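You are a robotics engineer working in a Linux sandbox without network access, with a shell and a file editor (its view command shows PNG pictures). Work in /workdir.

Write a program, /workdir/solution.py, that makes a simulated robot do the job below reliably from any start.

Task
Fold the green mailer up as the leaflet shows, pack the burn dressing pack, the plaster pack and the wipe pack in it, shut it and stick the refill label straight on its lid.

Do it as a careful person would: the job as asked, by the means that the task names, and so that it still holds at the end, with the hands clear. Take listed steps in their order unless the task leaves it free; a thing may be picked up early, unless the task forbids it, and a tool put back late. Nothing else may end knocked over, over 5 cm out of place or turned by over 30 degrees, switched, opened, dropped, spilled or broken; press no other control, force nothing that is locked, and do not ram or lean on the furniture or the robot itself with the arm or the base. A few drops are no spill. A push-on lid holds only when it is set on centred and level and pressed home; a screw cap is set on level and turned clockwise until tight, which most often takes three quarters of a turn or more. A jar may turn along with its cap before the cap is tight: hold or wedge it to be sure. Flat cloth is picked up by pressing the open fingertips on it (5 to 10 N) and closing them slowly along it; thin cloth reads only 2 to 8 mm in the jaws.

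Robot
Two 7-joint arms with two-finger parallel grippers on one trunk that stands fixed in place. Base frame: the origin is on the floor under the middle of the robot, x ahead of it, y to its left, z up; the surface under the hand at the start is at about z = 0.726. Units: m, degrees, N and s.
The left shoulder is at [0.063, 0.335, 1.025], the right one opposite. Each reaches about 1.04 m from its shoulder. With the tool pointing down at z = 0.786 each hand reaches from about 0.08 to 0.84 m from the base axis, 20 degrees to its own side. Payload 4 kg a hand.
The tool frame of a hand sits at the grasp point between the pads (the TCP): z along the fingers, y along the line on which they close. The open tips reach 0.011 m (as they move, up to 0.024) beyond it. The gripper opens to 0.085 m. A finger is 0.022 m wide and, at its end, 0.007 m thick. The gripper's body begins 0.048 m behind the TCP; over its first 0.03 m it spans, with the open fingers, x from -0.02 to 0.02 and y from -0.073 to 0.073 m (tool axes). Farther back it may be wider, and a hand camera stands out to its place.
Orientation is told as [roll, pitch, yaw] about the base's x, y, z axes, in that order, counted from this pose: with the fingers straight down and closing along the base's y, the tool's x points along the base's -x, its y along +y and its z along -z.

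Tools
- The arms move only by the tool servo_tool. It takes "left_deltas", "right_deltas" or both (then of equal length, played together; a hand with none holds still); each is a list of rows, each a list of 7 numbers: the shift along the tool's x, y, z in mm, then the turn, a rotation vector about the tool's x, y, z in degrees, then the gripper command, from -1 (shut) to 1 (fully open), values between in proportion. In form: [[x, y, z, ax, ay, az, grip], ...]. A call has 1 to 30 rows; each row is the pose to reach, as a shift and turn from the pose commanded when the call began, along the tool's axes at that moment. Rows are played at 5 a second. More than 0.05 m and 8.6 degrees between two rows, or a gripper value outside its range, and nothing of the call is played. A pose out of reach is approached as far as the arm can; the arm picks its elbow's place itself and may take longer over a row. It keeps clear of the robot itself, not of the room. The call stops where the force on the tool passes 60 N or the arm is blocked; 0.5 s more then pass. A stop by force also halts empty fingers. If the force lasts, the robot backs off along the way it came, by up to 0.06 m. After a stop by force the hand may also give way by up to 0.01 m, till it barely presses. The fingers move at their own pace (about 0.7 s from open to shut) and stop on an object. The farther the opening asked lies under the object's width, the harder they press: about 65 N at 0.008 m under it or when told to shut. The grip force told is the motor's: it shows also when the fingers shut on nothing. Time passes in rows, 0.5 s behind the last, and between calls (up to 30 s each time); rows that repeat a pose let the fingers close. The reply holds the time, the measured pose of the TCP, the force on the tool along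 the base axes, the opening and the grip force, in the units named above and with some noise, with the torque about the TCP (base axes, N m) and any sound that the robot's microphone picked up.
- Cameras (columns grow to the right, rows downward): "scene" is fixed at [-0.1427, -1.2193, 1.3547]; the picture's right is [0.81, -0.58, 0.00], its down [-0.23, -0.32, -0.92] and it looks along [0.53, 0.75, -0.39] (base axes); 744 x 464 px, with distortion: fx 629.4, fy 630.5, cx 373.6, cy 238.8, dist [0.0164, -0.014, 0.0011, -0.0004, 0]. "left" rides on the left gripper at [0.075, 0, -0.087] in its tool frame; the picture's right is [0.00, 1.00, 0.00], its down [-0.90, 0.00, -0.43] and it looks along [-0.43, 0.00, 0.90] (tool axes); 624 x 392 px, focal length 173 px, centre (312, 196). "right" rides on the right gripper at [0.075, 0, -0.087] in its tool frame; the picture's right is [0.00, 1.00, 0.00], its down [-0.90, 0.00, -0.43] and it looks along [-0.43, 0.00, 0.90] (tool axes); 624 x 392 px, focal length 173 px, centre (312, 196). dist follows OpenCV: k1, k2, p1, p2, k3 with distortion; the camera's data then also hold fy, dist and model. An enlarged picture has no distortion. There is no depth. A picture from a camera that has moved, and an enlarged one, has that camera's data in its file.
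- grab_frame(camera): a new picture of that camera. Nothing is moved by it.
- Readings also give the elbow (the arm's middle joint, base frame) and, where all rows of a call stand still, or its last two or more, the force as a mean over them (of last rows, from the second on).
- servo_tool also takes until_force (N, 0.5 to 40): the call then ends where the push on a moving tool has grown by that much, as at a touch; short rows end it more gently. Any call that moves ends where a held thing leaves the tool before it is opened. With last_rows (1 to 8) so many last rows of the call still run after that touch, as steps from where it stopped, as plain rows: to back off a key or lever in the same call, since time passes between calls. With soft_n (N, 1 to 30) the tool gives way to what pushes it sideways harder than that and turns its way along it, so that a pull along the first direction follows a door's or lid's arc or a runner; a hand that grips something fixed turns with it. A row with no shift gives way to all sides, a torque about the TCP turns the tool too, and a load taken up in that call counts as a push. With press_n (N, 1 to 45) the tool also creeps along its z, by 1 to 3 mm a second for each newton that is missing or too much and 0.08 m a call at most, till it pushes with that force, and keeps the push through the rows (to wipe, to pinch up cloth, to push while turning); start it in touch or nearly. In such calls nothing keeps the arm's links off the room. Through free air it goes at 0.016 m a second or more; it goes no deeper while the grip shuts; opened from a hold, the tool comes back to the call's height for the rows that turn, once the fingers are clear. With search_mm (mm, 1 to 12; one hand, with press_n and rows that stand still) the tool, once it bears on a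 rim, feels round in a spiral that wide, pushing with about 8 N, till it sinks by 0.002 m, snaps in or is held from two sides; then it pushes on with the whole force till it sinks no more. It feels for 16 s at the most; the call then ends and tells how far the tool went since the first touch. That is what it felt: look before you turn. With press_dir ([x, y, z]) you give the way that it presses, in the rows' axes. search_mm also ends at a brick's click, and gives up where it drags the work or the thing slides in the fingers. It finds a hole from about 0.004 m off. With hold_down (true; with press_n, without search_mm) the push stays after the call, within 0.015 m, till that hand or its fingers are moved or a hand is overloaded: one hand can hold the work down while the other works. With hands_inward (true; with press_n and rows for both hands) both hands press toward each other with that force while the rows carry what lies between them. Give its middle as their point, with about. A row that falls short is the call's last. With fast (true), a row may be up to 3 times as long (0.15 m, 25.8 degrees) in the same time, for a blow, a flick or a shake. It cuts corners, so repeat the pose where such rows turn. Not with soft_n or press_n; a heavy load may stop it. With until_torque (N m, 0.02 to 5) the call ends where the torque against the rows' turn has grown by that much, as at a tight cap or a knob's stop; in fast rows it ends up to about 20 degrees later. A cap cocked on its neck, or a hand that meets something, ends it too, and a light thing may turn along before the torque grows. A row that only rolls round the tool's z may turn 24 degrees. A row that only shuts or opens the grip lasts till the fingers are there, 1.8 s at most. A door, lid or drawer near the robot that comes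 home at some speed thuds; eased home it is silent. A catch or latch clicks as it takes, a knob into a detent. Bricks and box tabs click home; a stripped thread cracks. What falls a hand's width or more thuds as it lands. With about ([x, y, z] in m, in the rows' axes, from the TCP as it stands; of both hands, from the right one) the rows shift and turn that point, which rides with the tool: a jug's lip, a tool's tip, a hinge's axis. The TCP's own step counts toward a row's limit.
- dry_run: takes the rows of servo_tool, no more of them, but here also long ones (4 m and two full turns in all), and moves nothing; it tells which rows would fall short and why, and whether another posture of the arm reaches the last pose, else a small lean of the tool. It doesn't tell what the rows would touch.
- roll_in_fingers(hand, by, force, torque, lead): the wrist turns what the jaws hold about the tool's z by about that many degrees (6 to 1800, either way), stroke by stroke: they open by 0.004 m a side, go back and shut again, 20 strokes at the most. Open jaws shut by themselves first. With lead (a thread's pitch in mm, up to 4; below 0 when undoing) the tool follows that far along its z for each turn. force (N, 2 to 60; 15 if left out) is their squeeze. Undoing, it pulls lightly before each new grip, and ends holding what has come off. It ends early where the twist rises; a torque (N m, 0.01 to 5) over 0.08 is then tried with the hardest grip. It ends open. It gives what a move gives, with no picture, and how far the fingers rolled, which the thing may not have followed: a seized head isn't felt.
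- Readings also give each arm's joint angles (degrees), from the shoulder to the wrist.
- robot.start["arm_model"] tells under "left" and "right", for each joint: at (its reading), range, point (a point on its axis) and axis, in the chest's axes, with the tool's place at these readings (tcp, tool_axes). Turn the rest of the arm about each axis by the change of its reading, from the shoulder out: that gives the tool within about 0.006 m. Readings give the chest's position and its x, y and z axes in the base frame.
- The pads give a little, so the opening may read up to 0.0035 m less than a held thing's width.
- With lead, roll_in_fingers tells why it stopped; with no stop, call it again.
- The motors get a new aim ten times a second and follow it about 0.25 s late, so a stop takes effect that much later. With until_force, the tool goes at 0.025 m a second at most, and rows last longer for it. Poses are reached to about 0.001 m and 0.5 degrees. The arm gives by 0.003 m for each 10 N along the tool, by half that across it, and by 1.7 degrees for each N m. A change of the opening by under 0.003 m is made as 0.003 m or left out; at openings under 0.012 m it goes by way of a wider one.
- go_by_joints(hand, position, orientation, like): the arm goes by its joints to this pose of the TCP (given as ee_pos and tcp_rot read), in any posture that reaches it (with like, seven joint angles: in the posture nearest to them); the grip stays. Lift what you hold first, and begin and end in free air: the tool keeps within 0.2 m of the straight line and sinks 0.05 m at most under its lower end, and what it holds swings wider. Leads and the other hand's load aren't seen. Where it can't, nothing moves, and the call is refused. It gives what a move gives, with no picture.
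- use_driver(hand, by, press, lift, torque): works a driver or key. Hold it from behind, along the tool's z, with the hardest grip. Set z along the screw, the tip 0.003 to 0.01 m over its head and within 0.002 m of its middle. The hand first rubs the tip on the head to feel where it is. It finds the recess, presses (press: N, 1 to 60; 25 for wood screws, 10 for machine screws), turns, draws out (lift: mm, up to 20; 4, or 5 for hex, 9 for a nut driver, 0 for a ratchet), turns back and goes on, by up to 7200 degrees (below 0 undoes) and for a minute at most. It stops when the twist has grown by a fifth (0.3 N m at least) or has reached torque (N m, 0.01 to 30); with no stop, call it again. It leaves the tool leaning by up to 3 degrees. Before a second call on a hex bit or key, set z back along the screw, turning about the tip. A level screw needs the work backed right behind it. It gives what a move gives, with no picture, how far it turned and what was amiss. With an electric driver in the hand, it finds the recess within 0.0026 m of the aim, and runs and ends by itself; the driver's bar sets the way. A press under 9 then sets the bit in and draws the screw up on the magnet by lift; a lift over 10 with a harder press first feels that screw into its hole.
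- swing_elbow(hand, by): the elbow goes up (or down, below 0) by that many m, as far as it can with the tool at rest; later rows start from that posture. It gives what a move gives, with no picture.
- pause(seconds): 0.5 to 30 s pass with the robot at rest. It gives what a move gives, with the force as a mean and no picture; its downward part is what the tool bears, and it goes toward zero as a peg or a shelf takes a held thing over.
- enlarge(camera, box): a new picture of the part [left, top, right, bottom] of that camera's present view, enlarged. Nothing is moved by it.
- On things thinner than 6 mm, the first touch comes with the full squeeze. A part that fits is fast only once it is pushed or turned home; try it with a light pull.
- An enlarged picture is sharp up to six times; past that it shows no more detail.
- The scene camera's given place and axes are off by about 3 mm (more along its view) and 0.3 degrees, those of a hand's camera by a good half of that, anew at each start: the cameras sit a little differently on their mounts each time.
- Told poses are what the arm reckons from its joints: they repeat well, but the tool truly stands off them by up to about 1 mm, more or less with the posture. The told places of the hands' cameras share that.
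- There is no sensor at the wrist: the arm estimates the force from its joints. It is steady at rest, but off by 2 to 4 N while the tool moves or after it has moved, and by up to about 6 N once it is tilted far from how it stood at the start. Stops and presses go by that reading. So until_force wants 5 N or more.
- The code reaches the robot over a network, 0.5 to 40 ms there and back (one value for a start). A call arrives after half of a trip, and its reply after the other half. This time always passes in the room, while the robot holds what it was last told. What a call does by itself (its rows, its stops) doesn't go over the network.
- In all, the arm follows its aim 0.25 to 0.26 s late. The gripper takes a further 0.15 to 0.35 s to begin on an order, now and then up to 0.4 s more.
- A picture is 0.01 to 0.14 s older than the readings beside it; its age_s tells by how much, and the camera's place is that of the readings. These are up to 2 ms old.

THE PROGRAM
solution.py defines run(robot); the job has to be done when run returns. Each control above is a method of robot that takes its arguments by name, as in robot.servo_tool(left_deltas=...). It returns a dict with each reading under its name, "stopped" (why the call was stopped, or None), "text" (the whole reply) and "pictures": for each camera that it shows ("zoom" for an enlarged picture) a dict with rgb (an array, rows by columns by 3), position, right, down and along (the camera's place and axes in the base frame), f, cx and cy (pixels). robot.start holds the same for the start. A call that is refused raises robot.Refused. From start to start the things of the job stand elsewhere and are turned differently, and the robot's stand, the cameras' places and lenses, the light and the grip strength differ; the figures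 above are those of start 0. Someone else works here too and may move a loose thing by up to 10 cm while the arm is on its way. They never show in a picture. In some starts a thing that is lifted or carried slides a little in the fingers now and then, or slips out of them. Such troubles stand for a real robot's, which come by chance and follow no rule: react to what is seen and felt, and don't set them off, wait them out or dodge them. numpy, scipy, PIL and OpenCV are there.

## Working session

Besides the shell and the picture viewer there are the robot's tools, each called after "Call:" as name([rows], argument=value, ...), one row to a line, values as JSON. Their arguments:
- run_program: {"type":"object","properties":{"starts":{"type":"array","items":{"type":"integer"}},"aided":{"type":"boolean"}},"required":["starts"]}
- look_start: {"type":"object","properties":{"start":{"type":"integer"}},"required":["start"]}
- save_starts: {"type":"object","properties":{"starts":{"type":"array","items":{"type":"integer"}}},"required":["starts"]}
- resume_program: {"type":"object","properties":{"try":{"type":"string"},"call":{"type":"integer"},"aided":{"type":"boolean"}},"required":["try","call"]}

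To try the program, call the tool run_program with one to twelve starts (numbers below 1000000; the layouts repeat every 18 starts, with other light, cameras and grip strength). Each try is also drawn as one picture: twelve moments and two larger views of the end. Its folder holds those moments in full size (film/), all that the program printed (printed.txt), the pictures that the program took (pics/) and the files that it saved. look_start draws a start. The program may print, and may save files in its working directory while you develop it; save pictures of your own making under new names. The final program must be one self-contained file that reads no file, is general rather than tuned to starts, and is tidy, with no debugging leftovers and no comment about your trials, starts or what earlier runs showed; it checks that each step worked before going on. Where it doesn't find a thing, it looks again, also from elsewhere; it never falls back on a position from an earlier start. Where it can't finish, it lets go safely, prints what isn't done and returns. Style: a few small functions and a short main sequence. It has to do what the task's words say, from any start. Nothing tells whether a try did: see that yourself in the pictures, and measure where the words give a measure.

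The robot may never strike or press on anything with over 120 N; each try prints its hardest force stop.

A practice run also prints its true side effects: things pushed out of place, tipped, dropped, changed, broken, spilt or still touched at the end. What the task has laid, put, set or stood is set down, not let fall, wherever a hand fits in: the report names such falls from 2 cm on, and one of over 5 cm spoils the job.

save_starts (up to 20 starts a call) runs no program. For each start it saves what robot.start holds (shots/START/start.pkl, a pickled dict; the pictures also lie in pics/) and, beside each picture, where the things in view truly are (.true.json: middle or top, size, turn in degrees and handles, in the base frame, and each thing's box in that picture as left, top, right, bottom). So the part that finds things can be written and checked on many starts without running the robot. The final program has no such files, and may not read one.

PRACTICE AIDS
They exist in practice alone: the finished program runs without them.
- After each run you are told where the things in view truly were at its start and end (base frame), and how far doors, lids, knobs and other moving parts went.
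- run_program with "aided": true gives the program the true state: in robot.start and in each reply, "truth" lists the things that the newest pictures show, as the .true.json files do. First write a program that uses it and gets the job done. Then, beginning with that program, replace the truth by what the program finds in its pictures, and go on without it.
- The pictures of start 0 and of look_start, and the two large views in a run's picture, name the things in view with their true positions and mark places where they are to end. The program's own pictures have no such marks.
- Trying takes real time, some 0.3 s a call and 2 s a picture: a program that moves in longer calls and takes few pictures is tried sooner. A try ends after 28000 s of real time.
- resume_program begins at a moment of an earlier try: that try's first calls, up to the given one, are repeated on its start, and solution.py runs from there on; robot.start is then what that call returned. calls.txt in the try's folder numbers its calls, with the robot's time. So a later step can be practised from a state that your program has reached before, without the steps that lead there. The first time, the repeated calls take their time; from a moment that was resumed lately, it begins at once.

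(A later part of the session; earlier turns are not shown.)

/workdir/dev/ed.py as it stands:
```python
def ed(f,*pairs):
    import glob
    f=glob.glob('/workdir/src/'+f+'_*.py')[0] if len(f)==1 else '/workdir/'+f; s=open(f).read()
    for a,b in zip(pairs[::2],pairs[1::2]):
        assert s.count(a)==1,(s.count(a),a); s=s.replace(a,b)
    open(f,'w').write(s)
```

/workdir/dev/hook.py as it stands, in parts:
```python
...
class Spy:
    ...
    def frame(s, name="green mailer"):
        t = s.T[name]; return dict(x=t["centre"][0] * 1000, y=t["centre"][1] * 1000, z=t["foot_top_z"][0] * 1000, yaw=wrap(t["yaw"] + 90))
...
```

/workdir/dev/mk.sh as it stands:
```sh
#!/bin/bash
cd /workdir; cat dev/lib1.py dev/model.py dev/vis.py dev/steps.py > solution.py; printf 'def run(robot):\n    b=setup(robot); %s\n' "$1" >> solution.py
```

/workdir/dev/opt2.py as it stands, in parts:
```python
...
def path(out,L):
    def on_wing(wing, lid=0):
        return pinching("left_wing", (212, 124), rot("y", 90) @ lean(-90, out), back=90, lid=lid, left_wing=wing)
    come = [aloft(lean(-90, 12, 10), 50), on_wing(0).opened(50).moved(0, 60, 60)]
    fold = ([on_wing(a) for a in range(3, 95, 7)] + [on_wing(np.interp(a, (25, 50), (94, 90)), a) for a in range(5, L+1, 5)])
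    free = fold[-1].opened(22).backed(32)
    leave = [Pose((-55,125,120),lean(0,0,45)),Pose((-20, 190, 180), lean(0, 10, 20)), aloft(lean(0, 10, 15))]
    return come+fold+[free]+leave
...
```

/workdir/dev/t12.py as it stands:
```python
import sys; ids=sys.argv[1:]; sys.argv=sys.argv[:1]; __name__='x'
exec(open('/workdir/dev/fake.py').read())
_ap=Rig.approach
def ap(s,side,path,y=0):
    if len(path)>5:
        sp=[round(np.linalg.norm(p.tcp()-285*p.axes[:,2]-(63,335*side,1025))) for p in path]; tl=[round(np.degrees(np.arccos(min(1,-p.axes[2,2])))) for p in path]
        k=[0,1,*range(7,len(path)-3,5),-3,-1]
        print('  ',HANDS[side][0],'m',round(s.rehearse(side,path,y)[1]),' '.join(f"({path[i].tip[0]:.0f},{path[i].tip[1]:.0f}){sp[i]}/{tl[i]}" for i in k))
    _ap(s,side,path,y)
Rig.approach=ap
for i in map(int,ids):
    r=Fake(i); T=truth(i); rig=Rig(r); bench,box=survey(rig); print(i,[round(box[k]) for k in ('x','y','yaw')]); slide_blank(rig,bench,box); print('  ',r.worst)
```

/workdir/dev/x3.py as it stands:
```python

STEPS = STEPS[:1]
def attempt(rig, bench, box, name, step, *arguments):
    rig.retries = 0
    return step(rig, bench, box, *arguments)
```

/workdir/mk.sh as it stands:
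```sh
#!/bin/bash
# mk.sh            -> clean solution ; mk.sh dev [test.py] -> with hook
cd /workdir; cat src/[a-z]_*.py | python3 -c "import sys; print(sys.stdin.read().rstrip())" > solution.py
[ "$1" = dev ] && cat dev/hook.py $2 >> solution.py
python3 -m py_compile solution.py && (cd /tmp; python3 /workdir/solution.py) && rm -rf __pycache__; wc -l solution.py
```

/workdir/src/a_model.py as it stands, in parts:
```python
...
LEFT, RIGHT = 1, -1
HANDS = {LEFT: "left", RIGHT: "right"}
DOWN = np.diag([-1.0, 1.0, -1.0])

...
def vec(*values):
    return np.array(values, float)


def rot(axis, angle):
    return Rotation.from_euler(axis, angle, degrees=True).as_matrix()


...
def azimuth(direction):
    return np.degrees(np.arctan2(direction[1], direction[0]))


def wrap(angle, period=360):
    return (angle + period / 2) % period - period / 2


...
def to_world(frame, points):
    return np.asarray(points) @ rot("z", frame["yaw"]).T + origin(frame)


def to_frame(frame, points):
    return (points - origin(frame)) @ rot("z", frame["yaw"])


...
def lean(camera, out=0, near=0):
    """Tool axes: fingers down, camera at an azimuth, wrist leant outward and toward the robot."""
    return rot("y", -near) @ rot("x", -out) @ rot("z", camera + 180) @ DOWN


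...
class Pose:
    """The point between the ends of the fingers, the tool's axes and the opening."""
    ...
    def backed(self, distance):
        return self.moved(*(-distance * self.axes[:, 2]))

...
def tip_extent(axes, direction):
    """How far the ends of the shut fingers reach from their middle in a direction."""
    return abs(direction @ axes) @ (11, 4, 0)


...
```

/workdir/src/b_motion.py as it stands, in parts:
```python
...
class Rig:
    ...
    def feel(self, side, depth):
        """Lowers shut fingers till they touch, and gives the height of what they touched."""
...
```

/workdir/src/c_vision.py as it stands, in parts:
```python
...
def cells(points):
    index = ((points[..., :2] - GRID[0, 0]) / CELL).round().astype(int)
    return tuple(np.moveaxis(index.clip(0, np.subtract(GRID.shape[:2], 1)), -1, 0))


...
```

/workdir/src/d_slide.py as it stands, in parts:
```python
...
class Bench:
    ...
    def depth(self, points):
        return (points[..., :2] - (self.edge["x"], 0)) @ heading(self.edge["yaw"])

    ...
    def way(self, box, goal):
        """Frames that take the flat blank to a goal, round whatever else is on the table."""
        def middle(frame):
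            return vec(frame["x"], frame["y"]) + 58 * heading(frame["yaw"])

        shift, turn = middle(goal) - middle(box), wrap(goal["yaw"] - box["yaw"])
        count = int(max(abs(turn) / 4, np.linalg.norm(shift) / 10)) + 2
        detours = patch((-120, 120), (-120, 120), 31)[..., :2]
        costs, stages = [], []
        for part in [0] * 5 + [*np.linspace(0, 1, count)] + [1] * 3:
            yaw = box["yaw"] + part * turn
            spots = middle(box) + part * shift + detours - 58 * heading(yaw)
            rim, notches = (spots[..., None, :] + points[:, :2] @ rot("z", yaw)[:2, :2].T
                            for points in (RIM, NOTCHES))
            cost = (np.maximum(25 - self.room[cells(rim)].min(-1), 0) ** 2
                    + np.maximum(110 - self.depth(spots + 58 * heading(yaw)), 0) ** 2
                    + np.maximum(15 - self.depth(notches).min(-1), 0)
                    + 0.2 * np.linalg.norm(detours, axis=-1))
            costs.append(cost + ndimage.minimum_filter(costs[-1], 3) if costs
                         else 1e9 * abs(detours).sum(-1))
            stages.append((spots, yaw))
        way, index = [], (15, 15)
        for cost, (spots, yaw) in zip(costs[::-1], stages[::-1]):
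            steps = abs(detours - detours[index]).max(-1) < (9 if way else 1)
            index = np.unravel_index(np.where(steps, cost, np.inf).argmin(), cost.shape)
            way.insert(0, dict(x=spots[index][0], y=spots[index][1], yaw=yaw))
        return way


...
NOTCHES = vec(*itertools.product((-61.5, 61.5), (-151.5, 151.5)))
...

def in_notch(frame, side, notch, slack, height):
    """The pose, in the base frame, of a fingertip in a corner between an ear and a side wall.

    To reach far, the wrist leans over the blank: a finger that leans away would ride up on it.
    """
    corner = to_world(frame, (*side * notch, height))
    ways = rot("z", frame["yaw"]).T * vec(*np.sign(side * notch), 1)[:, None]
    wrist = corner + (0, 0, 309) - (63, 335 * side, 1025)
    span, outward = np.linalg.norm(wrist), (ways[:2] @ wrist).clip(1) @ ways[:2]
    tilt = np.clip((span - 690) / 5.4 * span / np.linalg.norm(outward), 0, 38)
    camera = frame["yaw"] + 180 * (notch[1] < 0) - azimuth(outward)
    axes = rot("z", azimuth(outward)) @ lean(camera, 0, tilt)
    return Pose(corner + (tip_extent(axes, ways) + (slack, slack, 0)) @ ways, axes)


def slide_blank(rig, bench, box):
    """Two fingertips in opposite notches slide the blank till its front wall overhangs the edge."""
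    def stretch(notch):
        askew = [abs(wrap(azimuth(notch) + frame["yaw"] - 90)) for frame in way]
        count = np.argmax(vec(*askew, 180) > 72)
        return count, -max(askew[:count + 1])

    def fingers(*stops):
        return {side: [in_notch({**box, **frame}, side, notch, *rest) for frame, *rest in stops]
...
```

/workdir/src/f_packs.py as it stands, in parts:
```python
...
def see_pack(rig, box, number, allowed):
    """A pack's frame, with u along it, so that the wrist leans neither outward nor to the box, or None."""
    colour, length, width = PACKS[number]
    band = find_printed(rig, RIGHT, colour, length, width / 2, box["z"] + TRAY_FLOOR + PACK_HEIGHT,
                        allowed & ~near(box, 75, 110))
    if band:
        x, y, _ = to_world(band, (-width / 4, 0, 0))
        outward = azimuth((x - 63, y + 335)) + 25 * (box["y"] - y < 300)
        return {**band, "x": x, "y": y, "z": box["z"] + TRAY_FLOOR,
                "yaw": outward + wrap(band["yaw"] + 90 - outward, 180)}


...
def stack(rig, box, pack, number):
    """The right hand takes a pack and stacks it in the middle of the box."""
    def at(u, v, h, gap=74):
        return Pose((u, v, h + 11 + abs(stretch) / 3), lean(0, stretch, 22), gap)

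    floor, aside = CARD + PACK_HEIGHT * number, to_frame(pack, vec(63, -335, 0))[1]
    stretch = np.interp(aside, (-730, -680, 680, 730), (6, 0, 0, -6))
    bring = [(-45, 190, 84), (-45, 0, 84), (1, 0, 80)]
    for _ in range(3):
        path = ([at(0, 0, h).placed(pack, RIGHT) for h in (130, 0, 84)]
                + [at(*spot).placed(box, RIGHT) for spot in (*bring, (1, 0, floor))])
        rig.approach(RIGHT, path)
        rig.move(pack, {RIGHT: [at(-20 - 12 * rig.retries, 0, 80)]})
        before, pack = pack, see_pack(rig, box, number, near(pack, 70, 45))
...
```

```bash
cd /workdir && for d in runs/080_start86 runs/080_start73; do grep 'slide_blank:76[01]' $d/log.txt | cut -c1-130; echo; done
```

```text
17 fold_front/slide_blank:760 t40 L[-76,-163,-1]F[-1,2,3]g0.0/45 R[70,164,2]F[0,-2,3]g0.0/32 box[654,227,-121,0] 
18 fold_front/slide_blank:761 t46 L[-71,-177,0]F[2,0,2]g0.0/45 R[39,159,5]F[3,-2,6]g0.0/33 box[614,199,-96,0] 
34 fold_front/slide_blank:760 t63 L[-76,-158,-1]F[-3,2,2]g0.0/45 R[77,166,3]F[4,-2,2]g0.0/33 box[613,200,-96,0] 
35 fold_front/slide_blank:761 t66 L[-76,-165,0]F[3,0,3]g0.0/45 R[65,160,4]F[1,-3,6]g0.0/33 box[606,192,-90,0] 
51 fold_front/slide_blank:760 t87 L[-75,160,0]F[5,3,0]g0.0/45 R[75,-164,0]F[-3,-4,4]g0.0/33 box[605,192,-90,0] 
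52 fold_front/slide_blank:761 t94 L[-124,94,2]F[6,-1,6]g0.0/46 R[124,-155,-1]F[-2,2,4]g0.0/33 box[605,180,-70,0] 
53 fold_front/slide_blank:761 t100 L[-164,-130,0]F[3,0,2]g0.0/45 R[193,-153,0]F[-3,1,5]g0.0/34 box[619,177,-62,0] 
54 fold_front/slide_blank:761 t102 L[-164,-148,-1]F[4,1,4]g0.0/45 R[194,-153,0]F[-4,0,6]g0.0/33 box[622,178,-61,0] 
74 fold_front/slide_blank:760 t126 L[-77,163,0]F[4,4,1]g0.0/46 R[78,-159,-1]F[1,-4,4]g0.0/33 box[623,178,-61,0] 
75 fold_front/slide_blank:761 t133 L[-73,164,0]F[2,2,1]g0.0/45 R[75,-162,-1]F[-1,1,2]g0.0/33 box[558,143,-30,0] 
76 fold_front/slide_blank:761 t139 L[-70,165,-1]F[2,2,3]g0.0/45 R[73,-164,-1]F[0,0,3]g0.0/33 box[497,92,5,0] 
77 fold_front/slide_blank:761 t140 L[-70,165,-1]F[1,1,3]g0.0/45 R[73,-164,-1]F[0,-1,3]g0.0/33 box[497,92,5,0] 

17 fold_front/slide_blank:760 t46 L[71,-164,0]F[-3,0,4]g0.0/56 R[-74,164,1]F[-2,-2,2]g0.0/56 box[692,-59,149,0] 
18 fold_front/slide_blank:761 t53 L[59,-159,4]F[-1,1,7]g0.0/56 R[-73,169,1]F[2,0,4]g0.0/56 box[646,-67,109,0] 
19 fold_front/slide_blank:761 t56 L[52,-153,4]F[-2,2,7]g0.0/56 R[-71,182,1]F[0,-2,5]g0.0/56 box[626,-65,91,0] 
35 fold_front/slide_blank:760 t77 L[76,163,0]F[-2,2,4]g0.0/56 R[-73,-160,3]F[2,-1,3]g0.0/56 box[628,-65,92,0] 
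36 fold_front/slide_blank:761 t84 L[119,159,0]F[-2,0,2]g0.0/56 R[-102,-118,4]F[3,3,6]g0.0/60 box[614,-68,61,0] 
37 fold_front/slide_blank:761 t90 L[163,138,0]F[-2,0,2]g0.0/56 R[-139,-54,1]F[1,-1,6]g0.0/56 box[539,-44,35,0] 
38 fold_front/slide_blank:761 t92 L[163,141,0]F[-2,0,2]g0.0/56 R[-149,-36,1]F[2,-1,2]g0.0/56 box[544,-45,32,0] 
58 fold_front/slide_blank:760 t113 L[74,164,0]F[0,2,4]g0.0/57 R[-70,-164,1]F[-3,-1,5]g0.0/56 box[546,-44,32,0] 
59 fold_front/slide_blank:761 t120 L[73,165,0]F[-3,2,3]g0.0/57 R[-69,-164,1]F[2,0,6]g0.0/56 box[530,-10,5,0] 
60 fold_front/slide_blank:761 t122 L[71,165,0]F[-2,1,3]g0.0/56 R[-72,-164,1]F[1,-1,3]g0.0/56 box[521,3,-5,0] 
```

```bash
cd /workdir && python3 - <<'E'
import sys; sys.path.insert(0,'dev')
from ed import ed
s=open('src/d_slide.py').read()
a=s.index('    corner = to_world(frame, (*side * notch, height))'); b=s.index('def slide_blank')
s=s[:a]+'''    corner = to_world(frame, (*side * notch, height))
    ways = rot("z", frame["yaw"]).T * vec(*np.sign(side * notch), 1)[:, None]
    reach, camera = ways @ (corner - SHOULDERS[side]), frame["yaw"] + 180 * (notch[1] < 0)
    for away, tilt in itertools.product((0, 0.1, 0.3, 1), range(0, 41, 2)):
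        outward = azimuth(np.maximum(reach, away * reach) @ ways)
        axes = rot("z", outward) @ lean(camera - outward, 0, tilt)
        pose = Pose(corner + (tip_extent(axes, ways) + (slack, slack, 0)) @ ways, axes)
        if np.linalg.norm(pose.backed(HAND_LENGTH).tip - SHOULDERS[side]) < 700 + tilt / 3:
            break
    return pose


'''+s[b:]
open('src/d_slide.py','w').write(s)
ed('a','''DOWN = np.diag''','''SHOULDERS = {side: np.array([63.0, 335 * side, 1025]) for side in HANDS}
HAND_LENGTH = 309
DOWN = np.diag''')
ed('d','''        for part in [0] * 5 + [*np.linspace(0, 1, count)] + [1] * 3:
''','''        for part in [0] * 10 + [*np.linspace(0, 1, count)] + [1] * 3:
''','''            cost = (np.maximum(25 - self.room[cells(rim)].min(-1), 0) ** 2
''','''            order = np.argsort([askew(notch, yaw) for notch in NOTCHES])
            reach = [notches[..., k, :] - SHOULDERS[side][:2] for side, k in zip(HANDS, order[::3])]
            cost = (np.maximum(25 - self.room[cells(rim)].min(-1), 0) ** 2
''','''                    + 0.2 * np.linalg.norm(detours, axis=-1))
''','''                    + 0.5 * np.linalg.norm(reach, axis=-1).clip(680).sum(0)
                    + 0.2 * np.linalg.norm(detours, axis=-1))
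''','''def in_notch(''','''def askew(notch, yaw):
    """How far a notch is from lying to the left of the blank's middle."""
    return abs(wrap(azimuth(notch) + yaw - 90))


def in_notch(''','''        askew = [abs(wrap(azimuth(notch) + frame["yaw"] - 90)) for frame in way]
        count = np.argmax(vec(*askew, 180) > 72)
        return count, -max(askew[:count + 1])
''','''        angles = [askew(notch, frame["yaw"]) for frame in way]
        count = np.argmax(vec(*angles, 180) > 72)
        return count, -max(angles[:count + 1])
''')
ed('f','azimuth((x - 63, y + 335))','azimuth((x, y) - SHOULDERS[RIGHT][:2])','to_frame(pack, vec(63, -335, 0))','to_frame(pack, SHOULDERS[RIGHT])')
E
./mk.sh dev dev/x3.py && time python3 dev/t12.py 14 1 4; python3 dev/t12.py 0 2 3 5 6 7 8 9 10 11 12 13 15 16 17 | grep -v "{" | cut -c1-12 | paste -s | sed 's/[\t ]\+/ /g; s/([0-9,]*//g'
```

```text
1475 solution.py
14 [654, 226, -121]
   l m 18 (554,386)536/0 (554,386)494/0 (518,347)455/0 (478,307)416/0 (437,283)378/0 (413,276)355/0 (408,281)349/0 (408,281)406/0
   r m 18 (752,67)707/38 (753,67)706/32 (709,58)707/24 (669,18)696/2 (713,75)703/18 (735,150)703/30 (740,145)704/30 (740,145)706/34
   l m 16 (736,308)694/2 (736,308)673/0 (725,297)664/0 (725,297)664/0 (687,361)624/0 (622,411)564/0 (545,383)485/0 (450,355)388/0 (405,333)342/0 (400,338)337/0 (400,338)396/0
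   r m 22 (412,118)608/0 (412,118)572/0 (423,129)587/0 (423,129)587/0 (457,101)588/0 (492,90)604/0 (531,37)597/0 (552,24)607/0 (572,30)626/0 (577,25)628/0 (577,25)661/0
   {('', 'l'): (19, 'q4', 'w337', 'l[780]'), ('', 'r'): (31, 'q4', 'w713', 'l[779]')}
1 [689, -56, 150]
   r m 22 (677,-244)656/0 (677,-244)621/0 (666,-213)615/0 (666,-213)615/0 (555,-193)512/0 (481,-149)457/0 (435,-140)420/0 (420,-141)406/0 (420,-141)458/0
   l m 17 (700,131)699/2 (700,131)669/0 (696,132)664/0 (696,132)664/0 (701,121)673/0 (725,96)696/2 (748,8)702/12 (752,-6)701/14 (752,-6)700/20
   r m 19 (747,-169)695/8 (747,-169)694/2 (737,-174)693/0 (737,-174)693/0 (718,-196)669/0 (655,-220)603/0 (574,-212)526/0 (475,-171)443/0 (432,-142)417/0 (427,-146)410/0 (427,-146)461/0
   l m 22 (425,22)523/0 (425,22)478/0 (435,-5)504/0 (435,-5)504/0 (491,66)505/0 (531,103)522/0 (567,135)543/0 (587,156)553/0 (610,156)576/0 (615,160)579/0 (615,160)616/0
   {('', 'l'): (26, 'q6', 'w699', 'l[380]'), ('', 'r'): (31, 'q4', 'w406', 'l[780]')}
4 [590, -164, 58]
   r m 19 (688,-324)659/0 (688,-324)625/0 (685,-285)624/0 (725,-277)664/0 (656,-258)598/0 (548,-257)492/0 (440,-267)383/0 (413,-265)356/0 (407,-270)351/0 (407,-270)408/0
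   l m 22 (492,-4)586/0 (492,-4)547/0 (496,5)544/0 (536,13)572/0 (572,78)570/0 (577,89)570/0 (578,51)589/0 (592,31)610/0 (597,35)613/0 (597,35)647/0
   {('', 'l'): (38, 'q6', 'w647', 'l[780]'), ('', 'r'): (21, 'q4', 'w351', 'l[780]')}
0 [610, -88, r m 22  l m 22  2 [593, -79, r m 22  l m 22  3 [561, -16, r m 22  l m 22  5 [603, 14, l m 22  r m 22  6 [569, 3, - l m 22  r m 22  7 [558, 84, l m 22  r m 22  8 [583, 34, l m 22  r m 22  9 [562, -25, r m 22  l m 22  10 [584, -60 r m 21  l m 22  11 [582, -24 r m 22  l m 22  12 [618, 78, l m 22  r m 22  13 [588, 102 l m 22  r m 22  15 [587, 60, l m 22  r m 22  16 [562, -18 r m 22  l m 21  17 [572, -19 r m 22  l m 22 
real	0m8.438s
user	0m8.194s
sys	0m0.399s
```

```bash
cd /workdir && python3 - <<'E'
import sys; sys.path.insert(0,'dev')
from ed import ed
ed('d','np.maximum(15 - self.depth(notches).min(-1), 0)','np.maximum(28 - self.depth(notches).min(-1), 0)',
'''np.mean([rig.feel(side, 38) for side in HANDS])''','''np.mean([rig.feel(side, 38) for side in HANDS
                                          if bench.depth(rig.aim[side].tip) > 8])''')
E
./mk.sh dev dev/x3.py && python3 dev/t12.py 14 | cut -c1-250
```

```text
1476 solution.py
14 [654, 226, -121]
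   l m 19 (554,386)536/0 (554,386)494/0 (518,347)455/0 (486,307)424/0 (445,283)386/0 (421,276)363/0 (416,281)357/0 (416,281)413/0
   r m 18 (752,67)707/38 (753,67)706/32 (709,58)707/24 (677,18)698/4 (721,75)703/20 (743,150)709/30 (748,145)710/30 (748,145)704/36
   l m 16 (744,308)691/4 (744,308)681/0 (733,297)672/0 (733,297)672/0 (701,353)638/0 (626,411)568/0 (540,383)480/0 (467,355)405/0 (405,333)342/0 (400,338)337/0 (400,338)396/0
   r m 22 (420,118)613/0 (420,118)577/0 (431,129)592/0 (431,129)592/0 (472,93)592/0 (497,90)607/0 (526,37)593/0 (569,24)621/0 (572,30)626/0 (577,25)628/0 (577,25)661/0
   {('', 'l'): (20, 'q4', 'w337', 'l[781]'), ('', 'r'): (31, 'q4', 'w713', 'l[780]')}
```

Call:
run_program(starts=[109,86,105], aided=true)

```text
start 109: the program ran to its end; ended at 155 s after 57 calls; force stops 0; side effects: none; picture: runs/085_start109/film.png
truly, at the start (base frame, m): green mailer middle [0.69, -0.058, 0.73], turned 60.0 degrees; burn dressing pack middle [0.617, -0.412, 0.74], turned 53.0 degrees; green mailer inside top [0.687, -0.056, 0.731], turned 60.0 degrees; plaster pack middle [0.683, -0.462, 0.74], turned 51.0 degrees; wipe pack middle [0.549, -0.361, 0.74], turned 55.0 degrees; refill label middle [0.673, 0.366, 0.803], turned -69.0 degrees; refill tray middle [0.617, -0.412, 0.735], turned 53.0 degrees; green mailer tuck flap middle [0.447, 0.084, 0.73], turned to -0.0 degrees (shut 90.0, open 0.0); green mailer lid middle [0.526, 0.038, 0.73], turned to 0.0 degrees (shut 90.0, open 0.0); green mailer left lid wing middle [0.469, -0.059, 0.73], turned to 0.0 degrees (shut 90.0, open 0.0); green mailer right lid wing middle [0.582, 0.136, 0.73], turned to 0.0 degrees (shut 90.0, open 0.0); green mailer back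 wall middle [0.607, -0.01, 0.73], turned to -0.0 degrees (shut 90.0, open 0.0); green mailer left inner wall middle [0.585, -0.238, 0.73], turned to 0.0 degrees (shut 90.0, open 0.0); green mailer left back ear middle [0.547, -0.116, 0.73], turned to 0.0 degrees (shut 90.0, open 0.0); green mailer right back ear middle [0.67, 0.095, 0.73], turned to 0.0 degrees (shut 90.0, open 0.0); green mailer left wall top middle [0.604, -0.206, 0.73], turned to 0.0 degrees (shut 90.0, open 0.0)
truly, at the end (base frame, m): green mailer middle [0.524, 0.0, 0.73], turned -95.0 degrees; burn dressing pack middle [0.617, -0.412, 0.74], turned 53.0 degrees; green mailer inside top [0.528, 0.0, 0.731], turned -95.0 degrees; plaster pack middle [0.683, -0.462, 0.74], turned 51.0 degrees; wipe pack middle [0.549, -0.361, 0.74], turned 55.0 degrees; refill label middle [0.673, 0.366, 0.803], turned -69.0 degrees; green mailer right front ear middle [0.445, -0.115, 0.763], turned to -7.5 degrees (shut 90.0, open 0.0); green mailer right inner wall middle [0.504, -0.207, 0.73], turned to 0.0 degrees (shut 90.0, open 0.0); green mailer right wall top middle [0.508, -0.17, 0.73], turned to 0.0 degrees (shut 90.0, open 0.0); green mailer left front ear middle [0.468, 0.129, 0.763], turned to -7.5 degrees (shut 90.0, open 0.0); green mailer right outer wall middle [0.511, -0.132, 0.73], turned to 0.0 degrees (shut 90.0, open 0.0); green mailer left inner wall middle [0.544, 0.208, 0.73], turned to 0.0 degrees (shut 90.0, open 0.0); green mailer left wall top middle [0.54, 0.171, 0.73], turned to 0.0 degrees (shut 90.0, open 0.0); green mailer left outer wall middle [0.537, 0.133, 0.73], turned to -0.0 degrees (shut 90.0, open 0.0); green mailer right back ear middle [0.607, -0.131, 0.73], turned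 to 0.1 degrees (shut 90.0, open 0.0); green mailer front wall middle [0.46, 0.007, 0.764], turned to 85.1 degrees (shut 90.0, open 0.0)
truly, parts that move: green mailer tuck flap turns from 90 (shut) to 0 (open) degrees: -0 at the start, -0 to -0 on the way, -0 at the end; green mailer lid turns from 90 (shut) to 0 (open) degrees: 0 at the start, 0 to 0 on the way, -0 at the end; green mailer left lid wing turns from 90 (shut) to 0 (open) degrees: 0 at the start, 0 to 0 on the way, 0 at the end; green mailer right lid wing turns from 90 (shut) to 0 (open) degrees: 0 at the start, 0 to 0 on the way, 0 at the end; green mailer back wall turns from 90 (shut) to 0 (open) degrees: -0 at the start, -0 to -0 on the way, 0 at the end; green mailer left inner wall turns from 90 (shut) to 0 (open) degrees: 0 at the start, 0 to 0 on the way, 0 at the end; green mailer left back ear turns from 90 (shut) to 0 (open) degrees: 0 at the start, 0 to 0.1 on the way, 0 at the end; green mailer right back ear turns from 90 (shut) to 0 (open) degrees: 0 at the start, 0 to 0.1 on the way, 0.1 at the end

start 86: the program ran to its end; ended at 177 s after 78 calls; force stops 0; side effects: none; picture: runs/085_start86/film.png
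truly, at the start (base frame, m): green mailer middle [0.652, 0.229, 0.726], turned 149.0 degrees; burn dressing pack middle [0.695, -0.226, 0.737], turned -80.0 degrees; green mailer inside top [0.65, 0.226, 0.728], turned 149.0 degrees; plaster pack middle [0.613, -0.241, 0.737], turned -82.0 degrees; wipe pack middle [0.779, -0.212, 0.737], turned -78.0 degrees; refill label middle [0.598, 0.521, 0.8], turned -70.0 degrees; green mailer right wall top middle [0.506, 0.317, 0.726], turned to 0.0 degrees (shut 90.0, open 0.0); green mailer right inner wall middle [0.474, 0.337, 0.726], turned to 0.0 degrees (shut 90.0, open 0.0); green mailer right back ear middle [0.498, 0.211, 0.726], turned to 0.0 degrees (shut 90.0, open 0.0); green mailer right outer wall middle [0.538, 0.298, 0.726], turned to 0.0 degrees (shut 90.0, open 0.0); green mailer right lid wing middle [0.457, 0.124, 0.726], turned to 0.0 degrees (shut 90.0, open 0.0); green mailer right front ear middle [0.596, 0.373, 0.726], turned to -0.0 degrees (shut 90.0, open 0.0); green mailer back wall middle [0.603, 0.147, 0.726], turned to -0.0 degrees (shut 90.0, open 0.0); green mailer lid middle [0.554, 0.066, 0.726], turned to 0.0 degrees (shut 90.0, open 0.0); green mailer front wall middle [0.702, 0.311, 0.726], turned to 0.0 degrees (shut 90.0, open 0.0); label feeder middle [0.633, 0.534, 0.762], turned -70.0 degrees
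truly, at the end (base frame, m): green mailer middle [0.497, 0.092, 0.726], turned -84.0 degrees; burn dressing pack middle [0.699, -0.229, 0.737], turned -79.0 degrees; green mailer inside top [0.501, 0.092, 0.728], turned -84.0 degrees; plaster pack middle [0.617, -0.245, 0.737], turned -81.0 degrees; wipe pack middle [0.782, -0.213, 0.737], turned -77.0 degrees; refill label middle [0.598, 0.521, 0.8], turned -70.0 degrees; green mailer left front ear middle [0.42, 0.207, 0.759], turned to -0.7 degrees (shut 90.0, open 0.0); green mailer left inner wall middle [0.476, 0.299, 0.727], turned to 0.0 degrees (shut 90.0, open 0.0); green mailer left wall top middle [0.48, 0.262, 0.726], turned to 0.3 degrees (shut 90.0, open 0.0); green mailer right front ear middle [0.444, -0.037, 0.759], turned to -0.7 degrees (shut 90.0, open 0.0); green mailer left outer wall middle [0.484, 0.224, 0.726], turned to 0.0 degrees (shut 90.0, open 0.0); green mailer right inner wall middle [0.517, -0.116, 0.726], turned to 0.0 degrees (shut 90.0, open 0.0); green mailer right wall top middle [0.513, -0.078, 0.726], turned to 0.0 degrees (shut 90.0, open 0.0); green mailer right outer wall middle [0.51, -0.041, 0.726], turned to -0.0 degrees (shut 90.0, open 0.0); green mailer left back ear middle [0.579, 0.223, 0.726], turned to 0.0 degrees (shut 90.0, open 0.0); green mailer front wall middle [0.432, 0.085, 0.76], turned to 83.7 degrees (shut 90.0, open 0.0)
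truly, parts that move: green mailer right wall top turns from 90 (shut) to 0 (open) degrees: 0 at the start, 0 to 0 on the way, 0 at the end; green mailer right inner wall turns from 90 (shut) to 0 (open) degrees: 0 at the start, 0 to 0 on the way, 0 at the end; green mailer right back ear turns from 90 (shut) to 0 (open) degrees: 0 at the start, 0 to 0 on the way, 0 at the end; green mailer right outer wall turns from 90 (shut) to 0 (open) degrees: 0 at the start, 0 to 0 on the way, -0 at the end; green mailer right lid wing turns from 90 (shut) to 0 (open) degrees: 0 at the start, 0 to 0 on the way, 0 at the end; green mailer right front ear turns from 90 (shut) to 0 (open) degrees: -0 at the start, -12.8 to 0.1 on the way, -0.7 at the end; green mailer back wall turns from 90 (shut) to 0 (open) degrees: -0 at the start, -0 to -0 on the way, 0 at the end; green mailer lid turns from 90 (shut) to 0 (open) degrees: 0 at the start, 0 to 0 on the way, 0 at the end

start 105: the program ran to its end; ended at 97 s after 38 calls; force stops 0; side effects: none; picture: runs/085_start105/film.png
truly, at the start (base frame, m): green mailer middle [0.586, 0.061, 0.736], turned -126.0 degrees; burn dressing pack middle [0.71, -0.402, 0.746], turned -177.0 degrees; green mailer inside top [0.589, 0.059, 0.737], turned -126.0 degrees; plaster pack middle [0.705, -0.319, 0.746], turned -179.0 degrees; wipe pack middle [0.715, -0.487, 0.746], turned -174.0 degrees; refill label middle [0.631, 0.395, 0.809], turned -122.0 degrees; green mailer front wall middle [0.508, 0.117, 0.736], turned to 0.0 degrees (shut 90.0, open 0.0); green mailer right front ear middle [0.438, 0.017, 0.736], turned to -0.0 degrees (shut 90.0, open 0.0); green mailer right outer wall middle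 [0.508, -0.047, 0.736], turned to 0.0 degrees (shut 90.0, open 0.0); green mailer left front ear middle [0.581, 0.216, 0.736], turned to -0.0 degrees (shut 90.0, open 0.0); green mailer right wall top middle [0.486, -0.077, 0.736], turned to 0.0 degrees (shut 90.0, open 0.0); green mailer right inner wall middle [0.464, -0.107, 0.736], turned to 0.0 degrees (shut 90.0, open 0.0); green mailer left outer wall middle [0.664, 0.169, 0.736], turned to 0.0 degrees (shut 90.0, open 0.0); green mailer back wall middle [0.664, 0.005, 0.736], turned to -0.0 degrees (shut 90.0, open 0.0); green mailer right back ear middle [0.591, -0.093, 0.736], turned to 0.0 degrees (shut 90.0, open 0.0); green mailer left wall top middle [0.686, 0.2, 0.736], turned to 0.0 degrees (shut 90.0, open 0.0)
truly, at the end (base frame, m): green mailer middle [0.506, 0.001, 0.736], turned -93.0 degrees; burn dressing pack middle [0.71, -0.402, 0.746], turned -177.0 degrees; green mailer inside top [0.51, 0.001, 0.737], turned -93.0 degrees; plaster pack middle [0.705, -0.319, 0.746], turned -179.0 degrees; wipe pack middle [0.715, -0.487, 0.746], turned -174.0 degrees; refill label middle [0.631, 0.395, 0.809], turned -122.0 degrees; green mailer right front ear middle [0.434, -0.118, 0.769], turned to -0.8 degrees (shut 90.0, open 0.0); green mailer right inner wall middle [0.495, -0.207, 0.736], turned to 0.0 degrees (shut 90.0, open 0.0); green mailer right wall top middle [0.497, -0.17, 0.736], turned to 0.0 degrees (shut 90.0, open 0.0); green mailer left front ear middle [0.447, 0.127, 0.769], turned to -0.8 degrees (shut 90.0, open 0.0); green mailer right outer wall middle [0.499, -0.132, 0.736], turned to 0.0 degrees (shut 90.0, open 0.0); green mailer left inner wall middle [0.517, 0.209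, 0.736], turned to -0.0 degrees (shut 90.0, open 0.0); green mailer left wall top middle [0.515, 0.172, 0.736], turned to 0.0 degrees (shut 90.0, open 0.0); green mailer left outer wall middle [0.513, 0.134, 0.736], turned to -0.0 degrees (shut 90.0, open 0.0); green mailer right back ear middle [0.594, -0.126, 0.736], turned to 0.0 degrees (shut 90.0, open 0.0); green mailer front wall middle [0.441, 0.005, 0.77], turned to 83.4 degrees (shut 90.0, open 0.0)
truly, parts that move: green mailer front wall turns from 90 (shut) to 0 (open) degrees: 0 at the start, 0 to 140.6 on the way, 83.4 at the end; green mailer right front ear turns from 90 (shut) to 0 (open) degrees: -0 at the start, -11.7 to -0 on the way, -0.8 at the end; green mailer right outer wall turns from 90 (shut) to 0 (open) degrees: 0 at the start, 0 to 0.1 on the way, 0 at the end; green mailer left front ear turns from 90 (shut) to 0 (open) degrees: -0 at the start, -11.7 to -0 on the way, -0.8 at the end; green mailer right wall top turns from 90 (shut) to 0 (open) degrees: 0 at the start, 0 to 0 on the way, 0 at the end; green mailer right inner wall turns from 90 (shut) to 0 (open) degrees: 0 at the start, 0 to 0 on the way, 0 at the end; green mailer left outer wall turns from 90 (shut) to 0 (open) degrees: 0 at the start, 0 to 0.1 on the way, -0 at the end; green mailer back wall turns from 90 (shut) to 0 (open) degrees: -0 at the start, -0 to -0 on the way, 0 at the end
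```

```bash
cd /workdir; for d in runs/085_*; do grep 'slide_blank:7[78][0-9]\|LOOK\|fold_front:8[45].*F=\|press_down.*,4[0-9]\]\|!!' $d/log.txt | grep -v ',\(1[0-9]\|2[0-9]\|1[0-9][0-9]\|20[0-9]\)\]F.*R\[' | cut -c1-130; echo; done
```

```text
  LOOK err [2.7, 3.1, -3.2, -0.1]  1s
17 fold_front/slide_blank:779 t40 L[-74,159,-1]F[0,2,4]g0.0/54 R[74,-157,0]F[-1,-3,0]g0.0/61 box[588,63,-36,0] 
18 fold_front/slide_blank:780 t46 L[-74,159,0]F[-1,3,3]g0.0/61 R[74,-158,0]F[2,-4,1]g0.0/61 box[525,18,-11,0] 
19 fold_front/slide_blank:780 t50 L[-74,158,-1]F[0,4,4]g0.0/60 R[75,-157,-1]F[2,-2,1]g0.0/60 box[501,-2,-1,0] 
  LOOK err [1.3, 1.9, 0.1, 0.3]  1s
28 fold_front/press_down:819 t69 R[46,-47,7]F[-10,-8,43]g0.0/61 box[501,-2,-1,0] 
30 f/fold_front:847 t79 L[-32,28,47]F[-3,0,2]g0.0/61 box[506,1,-3,0] F=131
31 f/fold_front:847 t80 L[-25,28,40]F[-6,2,5]g0.0/61 box[506,1,-3,0] F=140 lfe=-8 rfe=-8
32 f/fold_front:848 t91 box[506,1,-3,0] F=141 lfe=-12 rfe=-12
33 f/fold_front:849 t93 L[-120,24,55]F[0,1,1]g0.0/54 box[506,1,-3,0] F=83 lfe=-1 rfe=-1
  LOOK err [1.9, 2.0, 0.1, -0.1] front=85/83 2s

  LOOK err [0.9, -1.7, 0.0, -0.6]  2s
17 fold_front/slide_blank:779 t39 L[74,-157,0]F[-2,3,5]g0.0/67 R[-76,158,-1]F[0,-4,1]g0.0/67 box[691,-58,149,0] 
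18 fold_front/slide_blank:780 t46 L[74,-158,0]F[0,2,4]g0.0/67 R[-74,159,-1]F[2,-2,3]g0.0/67 box[611,-49,126,0] 
19 fold_front/slide_blank:780 t51 L[73,-159,2]F[2,4,2]g0.0/66 R[-73,160,-1]F[2,-2,1]g0.0/67 box[605,-78,87,0] 
  LOOK err [-1.2, -1.1, 0.1, -0.7]  1s
  LOOK err [-0.1, 2.0, 0.1, -0.9]  1s
35 fold_front/slide_blank:779 t88 L[81,158,0]F[-5,5,6]g0.0/67 R[-76,-157,0]F[4,-3,-1]g0.0/66 box[604,-78,87,0] 
36 fold_front/slide_blank:780 t95 L[72,158,0]F[-4,-1,5]g0.0/67 R[-73,-158,-1]F[4,-2,1]g0.0/66 box[613,-66,56,0] 
37 fold_front/slide_blank:780 t101 L[73,158,0]F[-3,2,5]g0.0/67 R[-75,-159,-1]F[2,-1,2]g0.0/67 box[555,-11,9,0] 
38 fold_front/slide_blank:780 t105 L[74,157,0]F[-2,3,5]g0.0/67 R[-78,-158,-1]F[1,-3,2]g0.0/66 box[522,0,-5,0] 
  LOOK err [-0.6, -2.0, -1.0, -0.4]  1s
47 fold_front/press_down:819 t126 R[42,-52,7]F[-13,-10,42]g0.0/74 box[523,0,-5,0] 
49 f/fold_front:847 t137 L[-27,28,47]F[-3,2,0]g0.0/74 box[523,0,-5,0] F=134
50 f/fold_front:847 t138 L[-21,28,40]F[-5,4,6]g0.0/74 box[524,0,-5,0] F=142 lfe=-14 rfe=-14
51 f/fold_front:848 t148 box[524,0,-5,0] F=143 lfe=-19 rfe=-19
52 f/fold_front:849 t151 L[-117,29,55]F[1,-1,-1]g0.0/67 box[524,0,-5,0] F=85 lfe=-8 rfe=-8
  LOOK err [1.7, -1.3, 0.0, -0.8] front=85/85 2s

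  LOOK err [2.8, -3.3, -5.8, 0.1]  2s
17 fold_front/slide_blank:779 t40 L[-76,-158,-1]F[-2,5,2]g0.0/46 R[73,158,4]F[0,-2,3]g0.0/33 box[654,226,-121,0] 
18 fold_front/slide_blank:780 t46 L[-72,-174,0]F[4,1,0]g0.0/45 R[13,162,3]F[-1,-2,6]g0.0/33 box[582,141,-115,0] lbe=1
19 fold_front/slide_blank:780 t49 L[-69,-186,-1]F[3,3,2]g0.0/45 R[-46,161,4]F[-1,-2,6]g0.0/33 box[579,134,-111,0]  dressing[698,-2
  LOOK err [-0.3, -1.0, 0.0, 0.3]  3s
  LOOK err [-0.3, -0.8, 0.0, 0.6]  1s
39 fold_front/slide_blank:779 t72 L[-72,-159,0]F[0,3,4]g0.0/44 R[74,159,0]F[2,-3,2]g0.0/33 box[579,134,-111,0]  plaster[617,-245,7
40 fold_front/slide_blank:780 t78 L[-74,-158,0]F[-1,3,3]g0.0/45 R[74,158,1]F[4,-3,0]g0.0/32 box[578,164,-87,0] lbe=0 low=1
  LOOK err [0.2, -0.6, -0.0, 0.3]  1s
  LOOK err [-0.7, -0.1, -0.0, 0.1]  1s
56 fold_front/slide_blank:779 t114 L[-75,158,0]F[3,1,-1]g0.0/45 R[75,-158,-1]F[-2,-3,4]g0.0/33 box[576,164,-87,0] 
57 fold_front/slide_blank:780 t120 L[-75,157,0]F[4,2,2]g0.0/45 R[74,-158,0]F[-1,0,2]g0.0/33 box[590,156,-51,0] 
58 fold_front/slide_blank:780 t127 L[-75,158,-1]F[2,2,4]g0.0/45 R[75,-157,-1]F[0,-3,4]g0.0/46 box[514,101,-3,0] 
59 fold_front/slide_blank:780 t130 L[-74,158,-1]F[2,2,4]g0.0/45 R[74,-158,0]F[1,-3,2]g0.0/33 box[496,92,5,0] 
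  LOOK err [-0.9, -0.3, -0.0, -0.4]  1s
68 fold_front/press_down:819 t149 L[43,50,7]F[-10,5,42]g0.0/46 box[496,92,6,0] 
70 f/fold_front:847 t159 R[-28,-30,49]F[0,0,4]g0.0/46 box[496,92,6,0] F=132
71 f/fold_front:847 t160 R[-21,-30,42]F[-4,-2,6]g0.0/46 box[496,92,6,0] F=140 lfe=-9 rfe=-9
72 f/fold_front:848 t171 box[497,92,6,0] F=141 lfe=-13 rfe=-13
73 f/fold_front:849 t173 R[-118,-29,55]F[2,0,0]g0.0/33 box[497,92,6,0] F=84 lfe=-1 rfe=-1
  LOOK err [-1.0, -2.3, -0.0, -0.3] front=87/84 2s
```

```bash
cd /workdir && ./mk.sh && wc -l solution.py && timeout 550 python3 dev/fake.py 0 14 2>&1 | tail -20
```

```text
1389 solution.py
1389 solution.py
0 [(501, -125), (536, -125), (541, -120), (520, -212), (630, -44), (555, -44)] 492.0 roll_side-1/r:-11,q4,w384,l[1002]
14 [(489, 182), (524, 182), (576, 80), (600, 0), (630, 24), (555, 8)] 768.0 
```

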